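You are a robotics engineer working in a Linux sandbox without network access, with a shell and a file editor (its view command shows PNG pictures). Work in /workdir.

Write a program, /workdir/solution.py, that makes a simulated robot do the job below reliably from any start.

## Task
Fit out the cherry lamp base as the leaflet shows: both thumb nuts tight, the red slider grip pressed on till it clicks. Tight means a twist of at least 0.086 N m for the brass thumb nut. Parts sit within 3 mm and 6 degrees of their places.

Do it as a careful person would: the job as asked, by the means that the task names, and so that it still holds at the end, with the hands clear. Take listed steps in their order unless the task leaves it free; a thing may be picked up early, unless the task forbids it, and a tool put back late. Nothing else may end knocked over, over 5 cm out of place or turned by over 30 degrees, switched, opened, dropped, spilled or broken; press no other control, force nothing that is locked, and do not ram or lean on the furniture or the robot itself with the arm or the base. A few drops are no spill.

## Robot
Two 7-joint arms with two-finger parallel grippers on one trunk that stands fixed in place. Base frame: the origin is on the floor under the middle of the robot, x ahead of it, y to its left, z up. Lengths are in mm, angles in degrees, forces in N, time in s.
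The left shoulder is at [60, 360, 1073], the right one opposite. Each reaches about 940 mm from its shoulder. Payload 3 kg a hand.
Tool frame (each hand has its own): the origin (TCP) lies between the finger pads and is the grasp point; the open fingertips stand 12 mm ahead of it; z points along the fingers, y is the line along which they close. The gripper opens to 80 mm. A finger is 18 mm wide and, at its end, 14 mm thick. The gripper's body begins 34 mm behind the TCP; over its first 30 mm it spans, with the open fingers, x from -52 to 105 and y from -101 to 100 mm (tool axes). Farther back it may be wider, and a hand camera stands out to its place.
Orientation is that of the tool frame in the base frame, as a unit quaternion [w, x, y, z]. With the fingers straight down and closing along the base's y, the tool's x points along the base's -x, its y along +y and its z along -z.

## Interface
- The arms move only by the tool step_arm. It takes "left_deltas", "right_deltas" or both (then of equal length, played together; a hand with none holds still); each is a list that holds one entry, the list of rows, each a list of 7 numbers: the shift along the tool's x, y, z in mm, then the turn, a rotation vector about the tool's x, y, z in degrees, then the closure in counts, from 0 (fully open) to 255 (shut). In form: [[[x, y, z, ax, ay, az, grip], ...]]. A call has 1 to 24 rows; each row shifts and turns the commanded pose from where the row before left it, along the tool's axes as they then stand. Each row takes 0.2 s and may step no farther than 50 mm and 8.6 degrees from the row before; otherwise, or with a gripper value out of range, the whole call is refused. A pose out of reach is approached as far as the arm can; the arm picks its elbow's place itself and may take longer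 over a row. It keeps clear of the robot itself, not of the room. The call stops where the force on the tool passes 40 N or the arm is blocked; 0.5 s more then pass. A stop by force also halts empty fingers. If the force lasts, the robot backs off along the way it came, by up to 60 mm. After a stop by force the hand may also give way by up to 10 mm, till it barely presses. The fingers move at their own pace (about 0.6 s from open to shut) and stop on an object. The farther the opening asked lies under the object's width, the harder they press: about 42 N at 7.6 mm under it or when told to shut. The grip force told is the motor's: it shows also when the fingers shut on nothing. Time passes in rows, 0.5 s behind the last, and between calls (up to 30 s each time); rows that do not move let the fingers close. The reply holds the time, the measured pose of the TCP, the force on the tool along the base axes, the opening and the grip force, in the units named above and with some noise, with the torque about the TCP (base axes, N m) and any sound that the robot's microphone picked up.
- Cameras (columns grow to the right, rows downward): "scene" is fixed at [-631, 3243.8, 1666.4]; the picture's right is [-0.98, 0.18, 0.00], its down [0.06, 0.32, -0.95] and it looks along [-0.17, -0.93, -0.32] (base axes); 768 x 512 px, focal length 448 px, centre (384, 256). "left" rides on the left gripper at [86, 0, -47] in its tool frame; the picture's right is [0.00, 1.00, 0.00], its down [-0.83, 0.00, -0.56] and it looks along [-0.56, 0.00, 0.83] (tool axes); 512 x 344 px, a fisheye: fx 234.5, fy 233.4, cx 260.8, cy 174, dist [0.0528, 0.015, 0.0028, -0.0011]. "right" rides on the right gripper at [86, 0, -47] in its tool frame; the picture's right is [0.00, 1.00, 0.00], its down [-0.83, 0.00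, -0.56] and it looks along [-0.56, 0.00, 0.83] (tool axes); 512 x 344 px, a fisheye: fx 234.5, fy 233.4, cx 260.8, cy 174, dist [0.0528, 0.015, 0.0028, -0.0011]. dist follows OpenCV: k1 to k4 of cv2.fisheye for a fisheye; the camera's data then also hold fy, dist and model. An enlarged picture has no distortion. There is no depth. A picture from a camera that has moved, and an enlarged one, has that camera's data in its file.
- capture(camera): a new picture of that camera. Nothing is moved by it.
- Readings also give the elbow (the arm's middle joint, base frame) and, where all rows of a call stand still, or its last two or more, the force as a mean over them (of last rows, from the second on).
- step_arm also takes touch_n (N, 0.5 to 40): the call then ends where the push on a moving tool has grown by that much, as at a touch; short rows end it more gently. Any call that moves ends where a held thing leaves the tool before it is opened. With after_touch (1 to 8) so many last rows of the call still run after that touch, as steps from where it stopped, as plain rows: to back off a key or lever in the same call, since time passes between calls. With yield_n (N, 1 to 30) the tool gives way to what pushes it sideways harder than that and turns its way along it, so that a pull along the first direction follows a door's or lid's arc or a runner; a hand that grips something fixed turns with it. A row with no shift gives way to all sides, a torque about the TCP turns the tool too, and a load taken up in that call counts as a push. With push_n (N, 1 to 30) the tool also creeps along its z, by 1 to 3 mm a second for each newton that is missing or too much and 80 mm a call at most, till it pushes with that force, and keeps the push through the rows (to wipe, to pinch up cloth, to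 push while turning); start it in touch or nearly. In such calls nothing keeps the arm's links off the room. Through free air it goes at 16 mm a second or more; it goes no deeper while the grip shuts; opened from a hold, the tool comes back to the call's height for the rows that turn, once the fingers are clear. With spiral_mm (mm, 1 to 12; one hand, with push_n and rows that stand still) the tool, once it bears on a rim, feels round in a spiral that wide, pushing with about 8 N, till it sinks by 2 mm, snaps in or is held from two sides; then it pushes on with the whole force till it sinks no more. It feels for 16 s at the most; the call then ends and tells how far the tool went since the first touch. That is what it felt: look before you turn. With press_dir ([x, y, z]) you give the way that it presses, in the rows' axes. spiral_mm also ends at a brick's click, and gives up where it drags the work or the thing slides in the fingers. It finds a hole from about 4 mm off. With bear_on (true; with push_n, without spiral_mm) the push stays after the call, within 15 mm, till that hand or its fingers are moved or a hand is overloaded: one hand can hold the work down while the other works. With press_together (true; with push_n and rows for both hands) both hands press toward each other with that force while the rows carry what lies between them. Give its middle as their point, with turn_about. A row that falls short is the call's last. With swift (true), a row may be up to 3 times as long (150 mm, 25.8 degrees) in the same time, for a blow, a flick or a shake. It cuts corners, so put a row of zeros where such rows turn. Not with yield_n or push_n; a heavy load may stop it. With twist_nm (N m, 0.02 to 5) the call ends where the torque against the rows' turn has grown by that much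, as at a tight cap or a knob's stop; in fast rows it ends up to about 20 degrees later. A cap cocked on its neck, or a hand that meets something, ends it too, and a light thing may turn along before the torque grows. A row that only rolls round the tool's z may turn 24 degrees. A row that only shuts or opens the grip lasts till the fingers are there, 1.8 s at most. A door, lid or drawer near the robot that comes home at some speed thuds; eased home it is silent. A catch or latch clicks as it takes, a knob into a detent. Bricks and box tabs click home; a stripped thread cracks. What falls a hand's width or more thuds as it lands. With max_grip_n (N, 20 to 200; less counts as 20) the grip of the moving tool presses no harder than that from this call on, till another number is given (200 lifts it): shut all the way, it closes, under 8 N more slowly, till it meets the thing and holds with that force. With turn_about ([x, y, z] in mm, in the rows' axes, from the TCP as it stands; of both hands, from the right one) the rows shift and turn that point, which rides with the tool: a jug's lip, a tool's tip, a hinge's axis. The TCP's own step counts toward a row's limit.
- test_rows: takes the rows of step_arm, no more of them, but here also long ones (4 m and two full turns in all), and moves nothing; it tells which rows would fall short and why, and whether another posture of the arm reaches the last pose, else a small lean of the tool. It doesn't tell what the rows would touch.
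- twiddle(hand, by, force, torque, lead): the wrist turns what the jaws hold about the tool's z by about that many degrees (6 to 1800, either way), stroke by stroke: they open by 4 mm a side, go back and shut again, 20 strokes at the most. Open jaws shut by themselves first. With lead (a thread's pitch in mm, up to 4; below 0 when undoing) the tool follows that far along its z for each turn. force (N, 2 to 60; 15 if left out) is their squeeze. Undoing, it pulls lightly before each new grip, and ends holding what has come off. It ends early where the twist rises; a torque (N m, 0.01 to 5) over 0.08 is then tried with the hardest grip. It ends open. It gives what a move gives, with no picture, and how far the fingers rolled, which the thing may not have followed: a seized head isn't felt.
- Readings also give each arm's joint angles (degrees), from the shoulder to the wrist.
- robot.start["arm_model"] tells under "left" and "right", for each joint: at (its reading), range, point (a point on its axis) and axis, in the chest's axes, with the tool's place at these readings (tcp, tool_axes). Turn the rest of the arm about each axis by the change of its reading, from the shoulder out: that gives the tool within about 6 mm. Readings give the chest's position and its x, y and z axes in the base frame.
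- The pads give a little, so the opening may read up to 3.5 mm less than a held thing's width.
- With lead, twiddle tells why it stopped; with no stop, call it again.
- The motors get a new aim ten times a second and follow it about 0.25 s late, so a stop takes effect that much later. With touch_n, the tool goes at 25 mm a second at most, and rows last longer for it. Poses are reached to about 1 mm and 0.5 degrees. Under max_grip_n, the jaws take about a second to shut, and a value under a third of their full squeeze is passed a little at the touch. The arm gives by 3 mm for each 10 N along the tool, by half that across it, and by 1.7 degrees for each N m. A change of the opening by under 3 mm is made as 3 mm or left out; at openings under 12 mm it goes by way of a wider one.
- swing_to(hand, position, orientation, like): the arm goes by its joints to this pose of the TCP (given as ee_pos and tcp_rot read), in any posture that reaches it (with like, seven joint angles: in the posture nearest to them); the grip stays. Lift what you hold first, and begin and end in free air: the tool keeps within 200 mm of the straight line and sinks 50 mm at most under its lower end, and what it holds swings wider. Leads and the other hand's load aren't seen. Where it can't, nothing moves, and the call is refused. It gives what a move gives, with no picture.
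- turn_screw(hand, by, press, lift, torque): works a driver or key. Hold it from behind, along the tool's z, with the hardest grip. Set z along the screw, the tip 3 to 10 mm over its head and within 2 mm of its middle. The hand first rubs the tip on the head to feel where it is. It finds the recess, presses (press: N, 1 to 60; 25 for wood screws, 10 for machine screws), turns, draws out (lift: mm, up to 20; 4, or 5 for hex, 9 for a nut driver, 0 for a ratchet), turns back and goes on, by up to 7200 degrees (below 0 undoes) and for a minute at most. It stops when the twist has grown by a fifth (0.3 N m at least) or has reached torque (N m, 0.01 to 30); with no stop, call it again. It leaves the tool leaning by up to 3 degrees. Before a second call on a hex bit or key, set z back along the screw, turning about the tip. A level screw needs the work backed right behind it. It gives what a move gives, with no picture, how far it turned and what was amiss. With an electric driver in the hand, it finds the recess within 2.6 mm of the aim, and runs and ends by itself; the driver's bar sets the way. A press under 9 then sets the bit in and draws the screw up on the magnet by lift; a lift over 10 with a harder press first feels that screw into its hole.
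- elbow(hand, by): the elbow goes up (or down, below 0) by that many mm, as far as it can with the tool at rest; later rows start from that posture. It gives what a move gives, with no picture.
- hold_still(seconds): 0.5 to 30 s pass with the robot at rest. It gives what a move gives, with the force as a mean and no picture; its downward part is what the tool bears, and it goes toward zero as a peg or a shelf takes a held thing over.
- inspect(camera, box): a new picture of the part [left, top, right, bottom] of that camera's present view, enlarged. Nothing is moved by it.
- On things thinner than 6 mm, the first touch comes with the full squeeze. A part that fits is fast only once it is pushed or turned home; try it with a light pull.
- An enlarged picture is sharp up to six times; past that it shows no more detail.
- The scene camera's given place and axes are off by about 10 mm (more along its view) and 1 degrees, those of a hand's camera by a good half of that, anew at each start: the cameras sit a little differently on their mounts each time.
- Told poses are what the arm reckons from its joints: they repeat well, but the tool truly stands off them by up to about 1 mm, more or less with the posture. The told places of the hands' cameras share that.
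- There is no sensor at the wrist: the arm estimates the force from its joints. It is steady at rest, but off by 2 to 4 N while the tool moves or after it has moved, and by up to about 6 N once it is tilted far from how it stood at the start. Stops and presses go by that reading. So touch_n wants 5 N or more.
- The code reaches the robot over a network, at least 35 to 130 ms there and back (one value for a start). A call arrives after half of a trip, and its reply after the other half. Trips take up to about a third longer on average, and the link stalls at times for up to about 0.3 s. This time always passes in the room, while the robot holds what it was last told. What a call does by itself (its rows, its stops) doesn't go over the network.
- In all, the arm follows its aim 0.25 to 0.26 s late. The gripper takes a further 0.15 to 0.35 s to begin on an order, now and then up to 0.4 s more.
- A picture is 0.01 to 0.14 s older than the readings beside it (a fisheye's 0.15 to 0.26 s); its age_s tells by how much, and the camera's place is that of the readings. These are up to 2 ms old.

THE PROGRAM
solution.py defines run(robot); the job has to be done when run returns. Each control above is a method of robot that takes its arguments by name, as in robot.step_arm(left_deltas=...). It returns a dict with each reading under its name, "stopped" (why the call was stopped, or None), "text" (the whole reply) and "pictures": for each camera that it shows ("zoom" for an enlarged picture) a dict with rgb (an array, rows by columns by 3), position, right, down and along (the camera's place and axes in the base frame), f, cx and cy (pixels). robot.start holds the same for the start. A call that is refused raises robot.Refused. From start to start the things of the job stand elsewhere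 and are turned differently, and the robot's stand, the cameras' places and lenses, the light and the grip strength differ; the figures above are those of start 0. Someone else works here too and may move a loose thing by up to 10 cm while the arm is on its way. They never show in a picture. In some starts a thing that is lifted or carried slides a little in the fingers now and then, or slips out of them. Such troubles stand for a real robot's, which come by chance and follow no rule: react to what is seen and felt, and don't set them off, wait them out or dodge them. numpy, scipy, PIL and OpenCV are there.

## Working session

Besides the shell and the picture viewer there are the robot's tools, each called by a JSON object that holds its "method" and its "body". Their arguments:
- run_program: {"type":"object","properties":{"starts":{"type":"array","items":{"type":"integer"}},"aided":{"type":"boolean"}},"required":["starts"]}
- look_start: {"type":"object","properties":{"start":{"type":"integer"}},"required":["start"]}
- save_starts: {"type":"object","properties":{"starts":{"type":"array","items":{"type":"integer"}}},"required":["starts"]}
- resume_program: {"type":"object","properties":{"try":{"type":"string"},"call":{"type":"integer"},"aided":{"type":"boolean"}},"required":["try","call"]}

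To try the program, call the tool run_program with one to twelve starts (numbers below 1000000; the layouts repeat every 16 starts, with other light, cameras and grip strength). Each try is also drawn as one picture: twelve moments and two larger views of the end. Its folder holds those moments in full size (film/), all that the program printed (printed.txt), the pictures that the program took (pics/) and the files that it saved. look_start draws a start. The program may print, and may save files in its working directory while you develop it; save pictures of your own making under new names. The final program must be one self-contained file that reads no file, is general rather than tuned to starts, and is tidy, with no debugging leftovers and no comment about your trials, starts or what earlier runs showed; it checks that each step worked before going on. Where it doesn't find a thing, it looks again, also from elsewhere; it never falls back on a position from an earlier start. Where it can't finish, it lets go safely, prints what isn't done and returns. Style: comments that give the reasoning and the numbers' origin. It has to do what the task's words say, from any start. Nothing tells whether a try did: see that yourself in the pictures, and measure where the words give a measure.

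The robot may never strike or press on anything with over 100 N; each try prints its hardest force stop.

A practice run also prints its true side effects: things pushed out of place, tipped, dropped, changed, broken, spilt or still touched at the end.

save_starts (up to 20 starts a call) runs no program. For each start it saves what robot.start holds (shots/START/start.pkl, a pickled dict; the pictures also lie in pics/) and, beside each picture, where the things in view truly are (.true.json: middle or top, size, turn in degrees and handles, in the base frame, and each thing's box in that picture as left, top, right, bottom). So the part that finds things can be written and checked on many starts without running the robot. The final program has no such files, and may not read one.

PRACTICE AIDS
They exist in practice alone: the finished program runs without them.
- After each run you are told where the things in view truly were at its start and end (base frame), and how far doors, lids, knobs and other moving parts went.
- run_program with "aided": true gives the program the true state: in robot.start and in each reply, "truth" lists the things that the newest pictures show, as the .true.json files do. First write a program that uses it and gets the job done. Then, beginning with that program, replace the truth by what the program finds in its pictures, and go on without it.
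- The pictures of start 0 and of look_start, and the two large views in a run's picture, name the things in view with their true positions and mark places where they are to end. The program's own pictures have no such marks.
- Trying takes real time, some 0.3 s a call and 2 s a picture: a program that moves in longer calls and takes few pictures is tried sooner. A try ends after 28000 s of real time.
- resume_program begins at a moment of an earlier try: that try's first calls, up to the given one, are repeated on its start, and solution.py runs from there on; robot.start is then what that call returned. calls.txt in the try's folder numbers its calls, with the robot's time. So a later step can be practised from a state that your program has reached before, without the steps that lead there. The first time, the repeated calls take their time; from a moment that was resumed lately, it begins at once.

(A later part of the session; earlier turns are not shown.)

```bash
cd /workdir/dev && cat p5_survey.py
```

```text
# ------------------------------------------------------------------------------ the kit

HOVER = 65.0        # this far over a grasp, the part lies in the middle of the camera's picture
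SEEN = 0.32         # of a body's edges; in the right place they reach 0.4 to 0.8, elsewhere 0.25 at most
FOUND = 0.47        # of a fallen part's edges; chance reaches about 0.43, the part itself 0.5 to 0.8
LEVEL = (3, 3, 0.3, 0.05, 0.05, 3)      # spread of a pose that is known to stand level


def plain(red, blue):
    return abs(red) < 0.2 and abs(blue) < 0.25


LEANS = np.unique(np.outer((-1, 1), (0, 5, 8, 10, 12, 14, 17, 20, 24, 28, 33, 40, 47, 52, 57, 62, 70, 80, 90, 110, 132, 140, 147, 180)))
# The tool's pose in the part's frame, the part's width there, and whether it will do for fitting the part.
Grasp = namedtuple("Grasp", "tool width cost fits")


def pinch(axes, width, length, bounds, tip, spare=False):
    """The grasps on two opposite faces, `width` apart, `length` long and between the heights `bounds`.

    The faces stand upright across y of `axes`, a frame on the part, and the camera looks along its x.
    The fingertips come down to the height `tip`; from the side or from below, as on a fallen part, the
    pads aim at the faces' middle. Grasps higher up or off the middle hold less well. On a narrow part the
    hand may be rolled a little, which lifts one end of its wide body. Such grasps, and a `spare` pinch,
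    only serve to bring the part to where it can be taken better.
    """
    slides = [0, 2.5, 5] + [0.3 * length] * (length > 25) + [0.5 * length] * (length > 20)
    options = {(side * slide, 0) for slide in slides for side in (-1, 1)} | ({(0, 5), (0, -5)} if width < 20 else set())
    grasps = []
    for (slide, roll), lean in product(sorted(options), LEANS):
        face = np.stack(np.meshgrid(np.unique((slide + np.arange(-12, 13)).clip(-length / 2, length / 2)),
                                    0, np.arange(*bounds, 0.5)), -1)[0]
        if abs(lean) < 50:
            height, lifts = tip + 4 * np.cos(np.radians(lean)) + 8 * np.sin(np.radians(abs(lean))), (0, 2.5, 5, 8)
        else:
            height, lifts = np.mean(bounds), (-7, -3.5, 0, 3.5, 7)
        for lift in lifts:
            tool = nudge((slide, 0, height + lift, roll, 0, 0)) @ hand_down((0, 0, 0), 0, lean) @ frame((0, 0, -8))
            x, _, z = np.moveaxis(apply(inv(tool), face), -1, 0)
            if ((abs(x) <= 7) & (z > -6) & (z < 11)).sum(1).max() >= 6:     # 3 mm of the face bear on the pads
                cost = 0.5 * np.sqrt(abs(slide)) + 0.5 * abs(roll) + (0.8 if abs(lean) < 50 else 0.2) * abs(lift)
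                fits = not (spare or slide or roll or lift > 2.5 or abs(lean) > 20)
                grasps.append(Grasp(axes @ tool, width, cost + 3 * spare, fits))
    return grasps


class Part(Body):
    """A part of the kit.

    `seat` is its place in the lamp base's frame. From `mouth` over that on it can catch on something,
    and the hand brings it to `drop` over it. Turns by `step` about its upright axis leave it as it was.
    `colour` judges log(red / green) and log(blue / green), the mat being grey.
    """

    def __init__(self, name, shape, grasps, seat, mouth, drop=0.0, step=180, colour=plain, rest=0.0, squeeze=30):
        super().__init__(shape)
        self.name, self.grasps, self.seat, self.mouth, self.drop = name, grasps, frame(seat), mouth, drop
        self.colour, self.rest, self.squeeze = colour, rest, squeeze
        self.round = step < 180
        self.turns = np.array([flat(0, 0, 0, yaw) for yaw in range(0, 360, step)])
        self.height = shape.tops()[:, 2].max()
        self.size = np.r_[np.ptp(shape.tops()[:, :2], axis=0), self.height]
        self.done = False
        self.left_at = None     # where a hand last had it or touched it
        self.misses = []        # poses in which a closer look did not find it

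    def spread(self, spread):
        return np.array(spread, float) * (1, 1, 1, 1, 1, 1e-3 if self.round else 1)

    def lose(self):
        self.misses.append(self.pose)
        self.pose = None

    def missed(self, pose):
        """How often the part was not found when looked for in about this pose."""
        middle = (0, 0, self.height / 2)
        return sum(norm(apply(miss - pose, middle)) < 10 and abs(tilt_of(miss) - tilt_of(pose)) < 45
                   for miss in self.misses)

    def settled(self, pose, yaw):
        """A pose found in the pictures, freed of what can only be the fit's error. Round parts face `yaw`."""
        middle = frame((0, 0, self.height / 2))
        if self.name == "thumb nut" and tilt_of(pose) > 90:     # its two ends are alike
            pose = pose @ middle @ frame(axes=turn((180, 0, 0))) @ inv(middle)
        if np.radians(tilt_of(pose)) * abs(self.shape.tops()[:, :2]).max() < 1.5:
            pose = flat(*(pose @ middle)[:3, 3], yaw if self.round else yaw_of(pose)) @ inv(middle)
        elif self.round:        # turned so that its y axis, along which the fingers close, is level
            pose = pose @ flat(0, 0, 0, np.degrees(np.arctan2(pose[2, 1], pose[2, 0])))
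        gap = Body(self.shape, pose).outline(0)[:, 2].min() - BENCH_Z
        return raised(pose, -gap) if gap < 3 else pose


def kit():
    """The parts in the leaflet's order. The thin-walled ones are held more gently."""
    along, across = np.eye(4), flat(0, 0, 0, 90)

    def block(length, width, bounds, tip):
        return pinch(along, width, length, bounds, tip) + pinch(across, length, width, bounds, tip)

    def fallen(length, width, height):
        """By top and bottom, for a small part that has fallen on its side."""
        return pinch(frame((0, 0, height / 2), turn((90, 0, 0))), height, length,
                     (-width / 2, width / 2), 1.5 - width / 2, spare=True)

    def nut(side):
        """A nut is screwed on about the tool's axis, so the hand must stand upright on it."""
        grasps = [grasp._replace(fits=grasp.fits and tilt_of(grasp.tool) > 179)
                  for grasp in pinch(along, 15.8, 0, (0, 10.7), 1.2) + fallen(10, 15.8, 10.7)]
        return Part("thumb nut", nut_shape(), grasps, (side * STUD_X, 0, 7.8), 4.2, drop=4.2, step=15, squeeze=44,
                    colour=lambda red, blue: blue < -0.08 and red - blue > 0.12 and red < 0.45)
    return [
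        # The liner sinks deeper than the fingers may go: it is let go with the tips 1.7 mm over the base.
        Part("pocket liner", liner_shape(), block(67.0, 42.6, (0, 26.5), 18.0), (0, 0, -30), 30, drop=13.7,
             colour=lambda red, blue: blue - red > 0.22),
        Part("dimmer module", module_shape(),
             block(56.0, 24.1, (21.8, 30.8), 23.5) + pinch(along, 32.2, 56.2, (0, 19.5), 10, spare=True),
             (0, 0, -21.8), 20),
        Part("dimmer insert", insert_shape(), block(66.8, 34.4, (0, 9.9), 2.0), (0, 0, 0.5), 10),
        # The plate is taken by its top step, as its full width leaves the open jaws no play, or at the end
        # of the arm's reach by the bar beside its window. The tips stay 1.4 mm over its lowest step, or
        # 0.8 where a leaning hand would else get too little hold.
        Part("switch plate", plate_shape(),
             [grasp for tip in (3.3, 2.7) for grasp in pinch(along, 61.5, 100, (2, 7.5), tip)]
             + [grasp for x in (-44.5, 44.5) for grasp in pinch(flat(x, 0, 0, 90), 20.5, 18, (2, 7.5), 2.7, spare=True)],
             (0, 0, 0), 13, drop=1.2, rest=PLATE_REST),
        nut(-1), nut(1),
        Part("slider grip", grip_shape(), block(11.9, 26.7, (0, 12.7), 2.5) + fallen(11.9, 26.7, 12.7), (0, 0, 11), 6,
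             squeeze=44, colour=lambda red, blue: red > 0.2 and blue > -0.2),
        Part("pierced dome", dome_shape(), pinch(along, 47.2, 0, (0, 22.5), 8.0), (0, POST_Y, 0), 10, step=15)]


def jaws_for(width):
    """The opening with which the fingers come down round a part."""
    return width + 8


# ------------------------------------------------------------------------------ finding things

def borne(body, ground):
    """Whether the body's middle lies over the points at which it meets the ground, give or take 3 mm."""
    points = body.outline(0)
    feet = points[points[:, 2] - ground(points) < 3.5, :2].astype(np.float32)
    return len(feet) > 0 and cv2.pointPolygonTest(cv2.convexHull(feet), tuple(points.mean(0)[:2]), True) > -3


class Survey:
    """Finds the bench, the lamp base and the parts, and keeps the room's map up to date."""

    def __init__(self, arms, parts):
        self.arms, self.parts = arms, parts
        self.base = Body(base_shape())
        self.fixtures = []
        self.white = {}
        self.stale = True       # whether the bench has to be looked over anew
        for arm in arms:
            arm.find_fingers()
        self.room = Room(arms, self.find_bench())

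    def find_bench(self):
        views = [arm.first_view for arm in self.arms]
        for roll in (30, -60, 0):
            plan = Plan(flat(0, 0, BENCH_Z), (250, 1250), (-850, 850), 4.0)
            score, pose = plan.matches(views, bench_shape(), 0, np.arange(-70, 71), 1)[0]
            if score > 0.38:
                bench = Body(bench_shape(), pose)
                Fit(views, [(bench, (6, 6, 0.1, 0.01, 0.01, 1))]).refine()
                return bench
            for arm in self.arms:       # turning on the spot is all that is safe while the wall is unknown
                arm.line(arm.aim @ flat(0, 0, 0, roll))
                views.append(arm.capture())
        raise Trouble("the bench with the grey mat is not to be seen")

    def bodies(self, but=None):
        return [body for body in [self.base, *self.fixtures, *self.parts] if body.pose is not None and body is not but]

    def scan(self, from_behind):
        """Pictures all along the bench, 80 mm apart: a wide and an enlarged one from each place."""
        bench = self.room.bench.pose
        heading, lean, xs = (180, -15, range(110, -61, -20)) if from_behind else (0, 0, range(-65, -166, -20))
        stations = {arm: [] for arm in self.arms}
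        for y in range(-170, 471, 80):
            poses = [bench @ hand_down((x, y, 285), heading, lean) for x in xs]
            arm = min(self.arms, key=lambda arm: norm(arm.chain.shoulder - poses[0][:3, 3]))
            stations[arm] += [pose for pose, ok in zip(poses, self.room.reaches(arm, poses)) if ok][:1]
        wide, close = [], []
        for arm in self.arms[::-1]:
            if stations[arm]:
                self.room.park(self.room.other(arm))
                arm.open_to(80)
            for pose in stations[arm]:
                self.room.travel(arm, pose)
                wide.append(arm.capture())
                close.append(arm.zoom((131, 0, 381, 250)))      # all that the fingers leave free
        return wide, close

    def sweep(self):
        """Looks the bench over from the front, and from behind if something is still missing."""
        loose = [part for part in self.parts if not part.done]
        for part in loose:
            part.pose = None
        for from_behind in (False, True):
            wide, close = self.scan(from_behind)
            if not self.find_base(close):
                continue
            first = not self.white
            if first:
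                self.calibrate(close)
            if first or not from_behind:
                self.room.learn([stereo(a, b) for a, b in zip(wide, wide[1:]) if a.arm is b.arm])
            if first:
                self.room.forget(self.base)
                self.room.update([self.base])
                self.calibrate(close + self.circle_base())
            self.find_parts(close, [part for part in loose if part.pose is None])
            for body in self.bodies():
                self.room.forget(body)
            self.room.update(self.bodies())
            if all(part.pose is not None for part in loose):
                break
        if self.base.pose is None:
            raise Trouble("the lamp base is not to be seen")
        self.stale = False

    def base_middle(self):
        """Points around the pocket and the post."""
        return apply(self.base.pose, [(x, y, 0) for x in (-70, 70) for y in (-55, 85)])

    def circle_base(self):
        """Close pictures of the base from opposite sides, in which a camera's errors show reversed."""
        arm = min(self.arms, key=lambda arm: norm(arm.chain.shoulder - self.base.pose[:3, 3]))
        self.room.park(self.room.other(arm))
        views = []
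        for heading in yaw_of(self.room.bench.pose) + np.array([0, -45, 45, -90, 90]):
            poses = [hand_down(self.base.pose[:3, 3] + (0, 0, height), heading + yaw)
                     for height, yaw in ((140, 0), (80, -90), (80, 90))]
            if self.room.reaches(arm, poses).all():
                for pose in poses:
                    self.room.travel(arm, pose)
                    views.append(arm.zoom_on(self.base_middle(), most=300))
                break
        return views

    def move_base(self, pose):
        """What is fitted already goes with the base."""
        for part in self.parts:
            if part.done:
                part.pose = pose @ inv(self.base.pose) @ part.pose
        self.base.pose = pose

    def find_base(self, views):
        shape = base_shape()
        for part in self.parts:
            if part.done:
                shape.add(part.shape, part.seat[:3, 3])
        # Front and back differ only by the post, so a base that is known is not taken to have turned round.
        yaws = np.arange(-180, 180, 2) if self.base.pose is None else (
            yaw_of(inv(self.room.bench.pose) @ self.base.pose) + np.arange(-60, 61, 2))
        plan = Plan(self.room.bench.pose, (-230, 260), (-340, 340), 2.0)
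        base = Body(shape, plan.matches(views, shape, BASE_HEIGHT, yaws, 1)[0][1])
        support = Fit(views, [(base, LEVEL)]).refine()
        log('findbase', round(support, 2), None if self.base.pose is None else six(inv(self.base.pose) @ base.pose))
        if support > SEEN:
            height = BENCH_Z + BASE_HEIGHT if self.base.pose is None else self.base.pose[2, 3]
            self.move_base(flat(*base.pose[:2, 3], height, yaw_of(base.pose)))
        return self.base.pose is not None

    def calibrate(self, views):
        """The cameras sit a little differently each time: the base and the fingers tell how."""
        spread = np.array([3, 3, 0.6, 0.05, 0.05, 1])
        mat = apply(self.room.bench.pose, [(x, y, 0) for x in range(-150, 150, 15) for y in range(-280, 281, 15)])
        for arm in sorted(self.arms, key=lambda arm: norm(arm.chain.shoulder - self.base.pose[:3, 3])):
            mine = [view for view in views if view.arm is arm] or [arm.first_view]
            Fit(mine, [(self.base, spread)], camera=(2, 2, 2, 0.6, 0.6, 0.6), finger_views=[arm.finger_view]).refine(20)
            spread = spread / 10        # the nearer arm has settled where the base is
            grey = np.concatenate([view.colours(mat, [self.base]) for view in mine + [arm.first_view]])
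            self.white[arm] = np.median(grey[grey.mean(1) >= np.median(grey.mean(1))], axis=0)
        Fit(views, [(self.room.bench, (6, 6, 0.1, 0.01, 0.01, 1))]).refine(12)

    def coloured_like(self, part, body, views):
        """Whether the body has the part's colour in most pictures, or in the one that shows it best lit."""
        points = body.tops(3)
        seen = [np.median(colours, axis=0) - self.white[view.arm] for view in views
                for colours in [view.colours(points, [self.base])] if len(colours) > len(points) / 3]
        votes = [part.colour(red - green, blue - green) for red, green, blue in sorted(seen, key=np.mean)]
        return len(votes) > 0 and (votes[-1] or np.mean(votes) > 0.5)

    def find_parts(self, views, parts):
        """Larger parts first, since the small ones' outlines also fit details of the large."""
        plan = Plan(self.room.bench.pose, (-230, 260), (-340, 480), 1.5)
        for part in sorted(parts, key=lambda part: -part.size.max()):
            taken = np.any([self.room.footprint(body, 2) for body in self.bodies() if body not in self.fixtures], axis=0)
            yaws = [0] if part.round else np.arange(0, 180, 110 / part.size[0] + 1)
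            found = []
            for rest in {0.0, part.rest}:
                for score, pose in plan.matches(views, part.shape, rest, yaws, 10, [self.base]):
                    body = Body(part.shape, pose)
                    if score < 0.2 or taken[self.room.footprint(body, 0)].mean() > 0.2 or self.room.overtops(body):
                        continue
                    score += Fit(views, [(body, part.spread(LEVEL))], self.bodies()).refine(4)
                    score -= 0.15 * part.missed(body.pose)
                    if score > 0.62 and self.coloured_like(part, body, views):
                        found.append((score, body.pose))
            log('found', part.name, *[f'{s:.2f}@{p[:3, 3].round(1)}' for s, p in sorted(found, key=lambda f: -f[0])[:2]])
            if found:
                part.pose = max(found, key=lambda find: find[0])[1]
                if part.pose[2, 3] > BENCH_Z + 6 and not self.fixtures:
                    block = Shape()
                    block.solid((-55, -32, -PLATE_REST), (55, 32, 0))
                    self.fixtures.append(Body(block, part.pose))

    def look_round(self, place):
        """Pictures of a place from up to four sides, from a height at which the hand clears the post."""
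        arm = min(self.arms, key=lambda arm: norm(arm.chain.shoulder - place))
        out = place - arm.chain.shoulder
        stations = {}
        for heading in (0, -80, 80, 180, -40, 40):
            over = flat(*place[:2], HIGH, np.degrees(np.arctan2(out[1], out[0])) + heading)
            poses = [over @ hand_down((-back, 0, 0), 0, lean) for back, lean in ((15, 0), (-15, -12), (50, 0), (100, 18))]
            good = self.room.reaches(arm, poses) & (self.room.clearance(poses, 80) >= MARGINS[-1])
            if good.any() and len(stations) < 4:
                stations[heading] = poses[good.argmax()]
        views = []
        for heading in sorted(stations):
            self.room.park(self.room.other(arm))
            self.room.travel(arm, stations[heading])
            if arm.closure:
                arm.open_to(80)
            views.append(arm.zoom((121, 0, 391, 270)))
        return views

    def has_room(self, part, body):
        """Whether the part can be where the body is: not sunk into the bench, nor where something else is."""
        points = body.outline(0)
        twins = [other.pose for other in self.parts if other.done and other.name == part.name]
        return (points[:, 2].min() > BENCH_Z - 3 and not self.room.boards[self.room.cells(points.mean(0))[0]]
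                and not self.room.overtops(body) and all(norm((body.pose - twin)[:2, 3]) > 8 for twin in twins))

    def hunt(self, part, place):
        """Looks for a part that may have fallen over, within 115 mm of a place.

        Returns how well the pictures bear out the likeliest pose, and that pose.
        """
        known = self.bodies(part)
        self.room.update(known)
        views = self.look_round(place)
        if len(views) < 2:
            return 0, None
        if norm((place - self.base.pose[:3, 3])[:2]) < 130:     # a setback there may have shifted the light base
            self.find_base(views)
            self.room.update(known)
        steps = np.arange(-100, 101, 4.0)
        places = np.array([(x, y, 0) for x in steps for y in steps if np.hypot(x, y) < 115]) + place * (1, 1, 0)
        ground = self.room.ground(known)
        hunt = Hunt(views, part.shape, known)

        def judge(pose):
            body = Body(part.shape, pose)
            fit = Fit(views, [(body, (3, 3, 3, 8, 8, 8))], known)
            # The edges of the bench and the leaflet fit some pose too, but hardly one that a part could keep.
            support = fit.refine(8) - 0.1 * part.missed(body.pose) - 0.1 * (not borne(body, ground))
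            sound = (support > 0.4 and fit.evidence[0] > 6 * len(views) and self.has_room(part, body)
                     and self.coloured_like(part, body, views))
            log('hunt', part.name, round(support, 2), round(fit.evidence[0]), six(body.pose), round(tilt_of(body.pose)), borne(body, ground), sound)
            return sound * fit.evidence[0], support, body.pose
        # The part may also have fallen into its seat, where its edges run along those of the base.
        poses = hunt.search(places, ground) + [self.base.pose @ part.seat]
        evidence, support, pose = max(map(judge, poses), key=lambda find: find[0])
        if evidence == 0:
            log('result', part.name, 0)
            return 0, None
        # Most parts have the same outline in several positions: their smaller features decide.
        pose = part.settled(max(map(judge, hunt.turned_over(pose)), key=lambda find: find[0])[2], yaw_of(self.base.pose))
        log('result', part.name, round(evidence), round(support, 2), six(pose), round(tilt_of(pose)))
        for view in views: log('hunted', part.name, view=view, bodies=[Body(part.shape, pose)], screens=self.bodies() + [Body(part.shape, pose)])
        return support, pose

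    def track(self, part, place):
        """The part's pose near a place, or None. A weak find needs a second look from right around it."""
        support, pose = self.hunt(part, place)
        return pose if pose is None or support >= FOUND else self.hunt(part, pose[:3, 3])[1]

    def locate(self, part):
        """Looks where the part was left, then over the whole bench, and then closely, piece by piece."""
        if part.pose is not None and not self.stale:
            return
        pose = None if part.left_at is None or self.stale else self.track(part, part.left_at)
        if pose is None:
            self.sweep()
            if part.pose is not None and part.left_at is None:
                return
            places = list(apply(self.room.bench.pose, list(product((-105, 85), (-210, -30, 150, 330), (0,)))))
            if part.left_at is not None:
                places.sort(key=lambda place: norm(place - part.left_at))
            if part.pose is not None:       # it may have fallen over, and a sweep does not tell which side is up
                places.insert(0, part.pose[:3, 3])
            while places and pose is None:
                pose = self.track(part, places.pop(0))
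        if pose is not None:
            part.pose = pose
        if part.pose is None:
            raise Trouble(f"the {part.name} is not to be seen")
        self.room.forget(part)
```

```bash
cd /workdir/dev && cat p3_arm.py p4_room.py
```

```text
# ------------------------------------------------------------------------------ arms

class Chain:
    """An arm's joints as robot.start tells them, worked for many postures at once."""

    def __init__(self, model, chest):
        self.zero, self.range = np.array(model["at"]), np.array(model["range"], float)
        self.points = apply(chest, model["point"])
        self.axes = np.array(model["axis"]) @ chest[:3, :3].T
        self.axes /= norm(self.axes, axis=1, keepdims=True)
        self.tool = chest @ frame(model["tcp"], Rotation.from_matrix(np.transpose(model["tool_axes"])).as_matrix())
        self.shoulder = self.points[0]

    def forward(self, joints):
        """Tool poses, and a point on each joint's axis and that axis."""
        pose = np.tile(np.eye(4), (len(joints), 1, 1))
        points, axes = [], []
        for i, (point, axis) in enumerate(zip(self.points, self.axes)):
            points.append(pose[:, :3, :3] @ point + pose[:, :3, 3])
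            axes.append(pose[:, :3, :3] @ axis)
            angle = np.radians(joints[:, i] - self.zero[i])[:, None, None]
            cross = np.cross(np.eye(3), axis)
            link = np.tile(np.eye(4), (len(joints), 1, 1))
            link[:, :3, :3] += np.sin(angle) * cross + (1 - np.cos(angle)) * cross @ cross
            link[:, :3, 3] = point - link[:, :3, :3] @ point
            pose = pose @ link
        return pose @ self.tool, np.stack(points, 1), np.stack(axes, 1)

    def solve(self, goals, elbow):
        """Postures for the tool poses, the third joint swinging the elbow aside by `elbow`.

        Also tells which poses the arm is long enough for, and which postures keep the joints' limits.
        """
        goals = np.asarray(goals)
        out = goals[:, :3, 3] - self.shoulder
        joints = np.tile([0.0, 30, elbow, 95, 0, 55, 0], (len(goals), 1))
        joints[:, 0] = np.degrees(np.arctan2(out[:, 1], out[:, 0])) * np.sign(self.axes[0, 2])
        pose, _, axes = self.forward(joints)
        sine = (np.cross(pose[:, :3, 1], goals[:, :3, 1]) * axes[:, 6]).sum(1)
        joints[:, 6] = np.degrees(np.arctan2(sine, (pose[:, :3, 1] * goals[:, :3, 1]).sum(1)))
        for _ in range(25):
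            pose, points, axes = self.forward(joints)
            spin = Rotation.from_matrix(goals[:, :3, :3] @ pose[:, :3, :3].transpose(0, 2, 1)).as_rotvec()
            error = np.c_[(goals - pose)[:, :3, 3] / 300, spin]
            rate = np.concatenate([np.cross(axes, pose[:, None, :3, 3] - points) / 300, axes], 2)
            rate[:, 2] = 0
            change = np.linalg.solve(rate @ rate.transpose(0, 2, 1) + 1e-4 * np.eye(7), rate @ error[..., None])
            change = np.degrees(change[..., 0])
            joints += change / np.maximum(1, abs(change).max(1, keepdims=True) / 20)
            joints[:, 3] = joints[:, 3].clip(32, None)      # the arm is at full stretch at 27
        middle = self.range[6].mean()
        joints[:, 6] = wrap(joints[:, 6] - middle) + middle
        within = ((joints > self.range[:, 0] + 6) & (joints < self.range[:, 1] - 6)).all(1)
        return joints, norm(error, axis=1) < 0.002, within

    def balls(self, joints):
        """Centres and radii of balls that hold the elbow, the forearm and the wrist."""
        pose, points, axes = self.forward(joints)
        centres = [points[:, 3] - 72 * axes[:, 3], points[:, 3] + 72 * axes[:, 3],
                   (points[:, 3] + points[:, 5]) / 2, points[:, 5], points[:, 5] + 72 * axes[:, 5],
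                   pose[:, :3, 3] - 230 * pose[:, :3, 2]]
        return np.stack(centres, 1), np.array([58, 58, 80, 66, 58, 60])


def box_points(low, high, step):
    """Points on the faces of a box."""
    axes = [np.linspace(a, b, int(abs(b - a) / step) + 2) for a, b in zip(low, high)]
    grid = np.stack(np.meshgrid(*axes, indexing="ij"), -1)
    inner = np.zeros(grid.shape[:3], bool)
    inner[1:-1, 1:-1, 1:-1] = True
    return grid[~inner]


# The hand in its tool frame: the data sheet's outline, split up as the other hand's camera shows it.
HAND = np.concatenate([box_points(*box) for box in (
    ((-20, -101, -50), (20, 101, -34), 7),          # body, lower part
    ((-26, -101, -100), (26, 101, -50), 10),        # body, upper part
    ((-52, -17, -80), (-26, 17, -43), 7),           # box on its side
    ((26, -7, -100), (80, 7, -72), 10),             # camera's bracket
    ((-40, -92, -152), (40, 102, -100), 16),        # the wrist's button grip and cable
    ((-42, -42, -230), (42, 42, -152), 20))]
    + [apply(frame((90.5, 0, -67), turn((0, -34, 0))), box_points((-14, -16, -13), (14, 16, 13), 6))])     # camera


def finger_points(opening):
    half = opening / 2
    slant = box_points((-10, 0, -22), (10, 14.2, -7), 5)
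    slant[:, 1] += half - 0.8 * (slant[:, 2] + 7)
    one = np.r_[box_points((-9, half, -7), (9, half + 14.2, 12), 4), slant,
                box_points((-11, half + 7, -34), (11, half + 27, -22), 6)]
    return np.r_[one, one * (1, -1, 1)]


class Arm:
    """One arm: its moves, its fingers and its camera."""

    def __init__(self, link, name):
        self.link, self.name = link, name
        start = link.last
        chest = frame(start["chest position"], np.transpose(start["chest axes"]))
        self.chain = Chain(start["arm_model"][name], chest)
        self.aim = self.pose        # the commanded pose, from which rows count
        self.closure = 0
        self.gripped = 0.0          # the opening at which the fingers took hold
        self.part, self.held, self.load = None, None, np.zeros((0, 3))
        self.camera_error = np.eye(4)
        self.camera_mount, self.mount_count = np.eye(4), 0
        self.first_view = self.finger_view = self.view(start["pictures"][name])

    def reading(self, what):
        return self.link.last[f"{self.name}_{what}"]

    @property
    def pose(self):
        w, x, y, z = self.reading("tcp_rot")
        return frame(self.reading("ee_pos"), Rotation.from_quat([x, y, z, w]).as_matrix())

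    @property
    def joints(self):
        return np.array(self.reading("joint angles"), float)

    @property
    def opening(self):
        return float(self.reading("grip_width"))

    @property
    def holding(self):
        return self.held is not None and self.opening > self.gripped - 3

    def hold(self, part, pose):
        """Notes the pose and the points, in the tool frame, of what the hand holds, or that it has let go."""
        if self.part is not None:
            self.part.left_at = (self.pose @ self.held)[:3, 3]
        self.part, self.held = part, pose
        self.load = np.zeros((0, 3)) if part is None else Body(part.shape, pose).outline(0)[::4]

    def view(self, picture):
        """Wraps a picture. The told mount is averaged, as the told turn has only three digits."""
        view = View(picture, self, self.opening)
        off = inv(self.pose @ self.camera_mount) @ view.told
        self.mount_count += 1
        self.camera_mount = self.camera_mount @ nudge(np.r_[off[:3, 3], turn_vector(off[:3, :3])] / self.mount_count)
        return view

    def capture(self):
        self.link.settle()
        return self.view(self.link.call("capture", camera=self.name)["pictures"][self.name])

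    def zoom(self, box, focal=np.inf):
        """An enlarged picture, shrunk again if its focal length is over `focal`."""
        self.link.settle()
        picture = dict(self.link.call("inspect", camera=self.name, box=[int(v) for v in box])["pictures"]["zoom"])
        share = min(1.0, focal / picture["f"])
        picture["rgb"] = cv2.resize(picture["rgb"], None, fx=share, fy=share, interpolation=cv2.INTER_AREA)
        picture.update({key: picture[key] * share for key in ("f", "fy", "cx", "cy") if key in picture})
        return self.view(picture)

    def zoom_on(self, points, least=84, most=260):
        """An enlarged picture that holds the points; under 84 pixels there is no more detail.

        At more than 4.5 pixels a mm, the parts' rounded edges would no longer look sharp.
        """
        seen = apply(inv(self.pose @ self.camera_mount @ self.camera_error), points)
        pixels = self.first_view.pixels(seen)
        size = np.clip(np.ptp(pixels, axis=0).max() + 16, least, most)
        middle = np.clip((pixels.min(0) + pixels.max(0)) / 2, size / 2, self.first_view.size - size / 2)
        return self.zoom([*(middle - size / 2), *(middle + size / 2)], 4.5 * norm(seen.mean(0)))

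    def find_fingers(self):
        """The camera may sit 20 mm off its told place; the fingers, whose place is known, tell where."""
        view = self.first_view
        for roll in (20, -40, 20):
            self.camera_error = np.eye(4)
            support = Fit([], [], camera=(5, 5, 9, 0.6, 0.6, 0.6), finger_views=[view]).search(30000, 15)
            log('fingers', self.name, round(support, 2), six(self.camera_error))
            if support > 0.55:      # the true fit has 0.7 or more, a wrong one about 0.4
                pixels = view.project(view.fingers().outline(0))
                box = np.clip([pixels.min(0) - (20, 60), pixels.max(0) + (20, 60)], 0, view.size)
                self.finger_view = self.zoom(box.ravel())
                return
            self.line(self.aim @ flat(0, 0, 0, roll))       # for another background
            view = self.capture()
        raise Trouble(f"the {self.name} camera does not show the fingers")

    def rows(self, rows, **options):
        """Plays rows of six numbers; returns why they were stopped, or None."""
        rows = [[*map(float, row), self.closure] for row in rows]
        reply = self.link.call("step_arm", **{f"{self.name}_deltas": [rows]}, **options)
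        for row in rows:
            self.aim = self.aim @ nudge(row[:6])
        if reply["stopped"]:
            self.aim = self.pose
        return reply["stopped"]

    def line(self, goal, stride=25.0, **options):
        """Moves straight to a pose in rows of `stride` mm; returns why it stopped short, or None."""
        way = inv(self.aim) @ goal
        spin = turn_vector(way[:3, :3])
        count = int(max(norm(way[:3, 3]) / stride, norm(spin) / 6)) + 1
        rows = [[*(turn(spin * i / count).T @ way[:3, 3] / count), *(spin / count)] for i in range(count)]
        for first in range(0, count, 24):
            stopped = self.rows(rows[first:first + 24], **options)
            if stopped:
                return stopped
        return None

    def open_to(self, width, **options):
        self.closure = int(np.clip(round(255 * (1 - width / 80)), 0, 255))
        self.rows([np.zeros(6)], **options)

    def swing(self, goal, joints, halvings=3):
        """Goes by the joints, in two halves where the way is long or refused as a whole."""
        if abs(joints - self.joints).max() < 120 or not halvings:
            x, y, z, w = Rotation.from_matrix(goal[:3, :3]).as_quat()
            try:
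                reply = self.link.call("swing_to", hand=self.name, position=goal[:3, 3].tolist(),
                                       orientation=[float(v) for v in (w, x, y, z)], like=joints.tolist())
                self.aim = self.pose if reply["stopped"] else goal
                return reply["stopped"]
            except Refusal:
                if not halvings:
                    raise
        middle = (self.joints + joints) / 2
        return (self.swing(self.chain.forward(middle[None])[0][0], middle, halvings - 1)
                or self.swing(goal, joints, halvings - 1))

    def twiddle(self, by, squeeze):
        """Screws on what is between the fingers; returns how far they rolled and why they stopped."""
        reply = self.link.call("twiddle", hand=self.name, by=float(by), force=squeeze, lead=PITCH, torque=TIGHTEN)
        self.aim, self.closure = self.pose, int(255 * (1 - self.opening / 80))
        return reply["fingers rolled"], reply["stopped"]


class Link:
    """The robot, with its newest readings at hand."""

    def __init__(self, robot):
        self.robot, self.last = robot, robot.start
        self.moved = self.clicked = False

    def call(self, tool, **arguments):
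        try:
            reply = getattr(self.robot, tool)(**arguments)
        except self.robot.Refused as refusal:
            raise Refusal(f"{tool} was refused: {refusal}") from refusal
        if "clock" in reply:
            self.last = reply
        self.clicked |= any(sound in str(reply.get("heard")) for sound in ("snap", "click"))
        self.moved = tool in ("step_arm", "swing_to", "twiddle")
        return reply

    def settle(self):
        """A move's last millimetres come late, and a picture is up to 0.26 s older than its pose."""
        if self.moved:
            self.call("hold_still", seconds=0.6)


# ------------------------------------------------------------------------------ the room

MARGINS = (0, 1, 2, 3, 5, 8, 12)        # the steps in which clearance is told
HIGH = BENCH_Z + 165                # a TCP this high carries any part clear over the post


def leaning_board(points):
    """The largest steep plane among the points, as a leaflet on its stand is.

    Returns its pose (x along its foot, y up its face) and the x at which it stands, or None.
    """
    points = points[points[:, 2] > BENCH_Z + 50]
    if len(points) < 3000:
        return None
    random = np.random.default_rng(0)
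    some = points[random.integers(len(points), size=3000)]
    a, b, c = some[:1500].reshape(3, -1, 3)
    normals = np.cross(b - a, c - a)
    normals /= norm(normals, axis=1, keepdims=True) + 1e-9
    near = abs(some @ normals.T - (a * normals).sum(1)) < 6
    counts = near.sum(0) * (abs(normals[:, 2]) > 0.2) * (abs(normals[:, 2]) < 0.75)
    on = some[near[:, counts.argmax()]]
    if counts.max() * len(points) / len(some) < 2500 or np.ptp(np.percentile(on[:, 2], (5, 95))) < 70:
        return None
    for _ in range(3):
        middle = on.mean(0)
        normal = np.linalg.svd(on - middle, full_matrices=False)[2][2]
        on = points[abs((points - middle) @ normal) < 8]
    normal *= np.sign(normal[2])
    along = np.cross((0, 0, 1), normal) / norm(normal[:2])
    up = np.cross(normal, along)
    pose = frame(middle - up * (middle[2] - BENCH_Z) / up[2], np.column_stack([along, up, normal]))
    counts, bounds = np.histogram(apply(inv(pose), on)[:, 0], np.arange(-1000, 1001))
    stands = ndimage.binary_closing(ndimage.uniform_filter1d(counts, 5) >= 3, np.ones(80))
    stands = ndimage.binary_opening(stands, np.ones(160))       # narrower stretches are chance
    return (pose, bounds[:-1][stands]) if stands.any() else None


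class Room:
    """Where the arms may go: the bench with its wall, what stands on it, and the other arm."""

    CELL, CORNER, SIZE = 2.0, (-400.0, -440.0), (460, 600)      # the height map, in the bench's frame

    def __init__(self, arms, bench):
        self.arms, self.bench = arms, bench
        self.clutter = np.zeros(self.SIZE, np.float32)      # heights of what is not part of the kit
        self.boards = np.zeros(self.SIZE, np.float32)       # heights of the leaflets
        self.heights, self.grown = self.clutter, []
        self.update([])

    def cells(self, points):
        """The map's cells under the points, and the points' heights over the bench."""
        local = apply(inv(self.bench.pose), points)
        cells = ((local[..., :2] - self.CORNER) / self.CELL).astype(int).clip(0, np.array(self.SIZE) - 1)
        return (cells[..., 0], cells[..., 1]), local[..., 2]

    def paint(self, heights, points):
        np.maximum.at(heights, *self.cells(points))
        return heights

    def spread(self, heights, by, operation=cv2.MORPH_DILATE):
        size = 2 * int(by / self.CELL + 0.5) + 1
        return cv2.morphologyEx(heights, operation, cv2.getStructuringElement(cv2.MORPH_ELLIPSE, (size, size)))

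    def learn(self, clouds):
        """Takes in the points of several stereo pairs."""
        clouds = [cloud[cloud[:, 2] > BENCH_Z + 18] for cloud in clouds]    # lower down, the noise rules
        self.boards = np.zeros(self.SIZE, np.float32)
        while True:
            board = leaning_board(np.concatenate(clouds))
            if board is None:
                break
            pose, stretches = board
            up = np.arange(0, 320, 1.2)
            for x in stretches:
                self.paint(self.boards, apply(pose, np.c_[x + 0 * up, up, 0 * up + 2]))
            clouds = [cloud[(abs(on[:, 2]) > 20) | (abs(on[:, :1] - stretches[::8]).min(1) > 15)]
                      for cloud in clouds for on in [apply(inv(pose), cloud)]]
        trees = [cKDTree(cloud) for cloud in clouds]
        self.clutter = np.zeros(self.SIZE, np.float32)
        for cloud in clouds:        # a point counts where another pair bears it out
            votes = sum(np.isfinite(tree.query(cloud, 4, distance_upper_bound=4)[0][:, -1]) for tree in trees)
            self.paint(self.clutter, cloud[votes >= 2] + (0, 0, 3))

    def footprint(self, body, margin):
        rows, columns = self.cells(body.tops(5))[0]
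        mask = cv2.fillConvexPoly(np.zeros(self.SIZE, np.uint8), cv2.convexHull(np.c_[columns, rows].astype(np.int32)), 1)
        return self.spread(mask, margin) > 0

    def overtops(self, body):
        """Whether stereo, which strays by up to 22 mm, has shown something taller in the body's place."""
        heights = np.maximum(self.clutter, self.boards)[self.footprint(body, 0)]
        return BENCH_Z + np.percentile(heights, 80) > body.outline(0)[:, 2].max() + 22

    def forget(self, body):
        """Takes what stereo made of a known body, stray points included, out of the clutter."""
        self.clutter[self.footprint(body, 10)] = 0
        self.clutter[self.footprint(body, 24) & (self.clutter < min(body.tops()[:, 2].max() - BENCH_Z + 28, 52))] = 0

    def update(self, bodies):
        """Draws the map anew, with these bodies on it."""
        # Stereo sees edges only: the plain faces between them are filled in.
        self.heights = np.maximum(self.spread(self.clutter, 16, cv2.MORPH_CLOSE), self.boards)
        for body in bodies:
            self.paint(self.heights, body.tops())
        self.heights[:, :int((BENCH_END - self.CORNER[1]) / self.CELL)] = 2000
        self.grown = [self.spread(self.heights, margin) for margin in MARGINS]

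    def ground(self, bodies):
        """A function that tells how high these bodies, or the bench, stand under points."""
        heights = np.zeros(self.SIZE, np.float32)
        for body in bodies:
            self.paint(heights, body.tops())
        return lambda points: BENCH_Z + heights[self.cells(points)[0]]

    def clearance(self, poses, opening, load=()):
        """For each pose of a hand, the largest of the margins that it keeps; -1 if none."""
        fingers = finger_points(opening)
        points = np.r_[fingers, np.reshape(load, (-1, 3)), HAND]
        # The fingertips are meant to come down close over what the part rests on.
        share = np.r_[np.zeros(len(fingers)), np.ones(len(points) - len(fingers))]
        kept = np.full(len(poses), -1.0)
        for i, pose in enumerate(poses):
            cells, z = self.cells(apply(pose, points))
            for margin, grown in zip(MARGINS, self.grown):
                if (z < grown[cells] + np.maximum(share * margin, 0.9)).any():
                    break
                kept[i] = margin
        return kept

    def other(self, arm):
        return self.arms[self.arms[0] is arm]

    def wall_gap(self, arm, joints):
        centres, radii = arm.chain.balls(joints)
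        return (apply(inv(self.bench.pose), centres)[..., 1] - BENCH_END - radii).min(1)

    def arm_gap(self, arm, joints):
        """For each posture, the least room between this arm and the other, hands included."""
        def balls(arm, joints):
            centres, radii = arm.chain.balls(joints)
            hand = arm.chain.forward(joints)[0] @ (0, 0, -70, 1)
            return np.concatenate([centres, hand[:, None, :3]], 1), np.r_[radii, 125]
        other = self.other(arm)
        (mine, radii), (others, _) = balls(arm, joints), balls(other, other.joints[None])
        return (norm(mine[:, :, None] - others[0], axis=-1) - radii[:, None] - radii).min((1, 2))

    def postures(self, arm, *stages):
        """Joints for each pose of the first stage, from which the arm can go on to those of the others.

        The elbow stays straight up unless a joint's limit or the wall is in the way. NaN where none serves.
        """
        result = np.full((len(stages[0]), 7), np.nan)
        left = np.ones(len(result), bool)
        for elbow in (0, 25, -25, 50, -50):
            some = np.flatnonzero(left)
            for poses in stages[::-1]:
                if len(some):
                    joints, reached, within = arm.chain.solve(np.asarray(poses)[some], elbow)
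                    left[some[~reached]] &= elbow != 0
                    sound = reached & within & (self.wall_gap(arm, joints) > 6)
                    some, joints = some[sound], joints[sound]
            if len(some):
                result[some], left[some] = joints, False
        return result

    def reaches(self, arm, poses):
        return np.isfinite(self.postures(arm, poses)[:, 0])

    def travel(self, arm, target, over=0.0):
        """Swings to a pose, or `over` it: straight, else over the top, else by way of the bench's front."""
        def high(pose):
            return raised(pose, max(HIGH - pose[2, 3], 0))

        def front(pose):
            place = apply(self.bench.pose, (-130, 0, 240))
            place[:2] += 0.15 * (arm.chain.shoulder - place)[:2]
            return frame(place, pose[:3, :3])
        start, goal, best = arm.pose, backed(target, over), None
        last = self.postures(arm, [goal], [target])[0]
        for route in ([goal], [high(start), goal], [high(goal), goal], [high(start), high(goal), goal],
                      [high(start), front(start), front(goal), high(goal), goal]):
            route = [b for a, b in zip([start] + route, route) if abs(a - b).max() > 1e-6] or [goal]
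            stops = np.r_[self.postures(arm, route[:-1]), [last]]
            if np.isnan(stops).any():
                continue
            path = np.concatenate([np.linspace(a, b, int(abs(b - a).max() / 1.5) + 2)
                                   for a, b in zip([arm.joints, *stops], stops)])
            room = np.min([self.clearance(arm.chain.forward(path)[0], arm.opening, arm.load),
                           self.wall_gap(arm, path), self.arm_gap(arm, path) - 10], axis=0)
            if best is None or room.min() > best[0]:
                best = room.min(), route, stops
            if room.min() >= min(MARGINS[-1], room[0], room[-1]) > 0:
                break
        else:
            if best is None or best[0] < min(2, room[0]):
                raise Trouble(f"the {arm.name} arm has no clear way to {goal[:3, 3].round()}")
        for pose, joints in zip(*best[1:]):
            stopped = arm.swing(pose, joints)
            if stopped:
                raise Trouble(f"the {arm.name} arm was stopped on its way: {stopped}")

    def park(self, arm):
        """Draws an arm back before its own shoulder, as far outward as the wall allows."""
        side = np.sign(arm.chain.shoulder[1])
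        goals = [hand_down(arm.chain.shoulder * (1, 1, 0) + (330, side * out, 1080)) for out in (150, 75, 0, -75, -150)]
        hand_gap = apply(inv(self.bench.pose), np.array(goals)[:, :3, 3])[:, 1] - BENCH_END - 110
        gap = np.nan_to_num(np.minimum(self.wall_gap(arm, self.postures(arm, goals)), hand_gap), nan=-1e3)
        goal = goals[np.minimum(gap, 40).argmax()]
        if norm(goal[:3, 3] - arm.pose[:3, 3]) > 80:
            self.travel(arm, goal)
```

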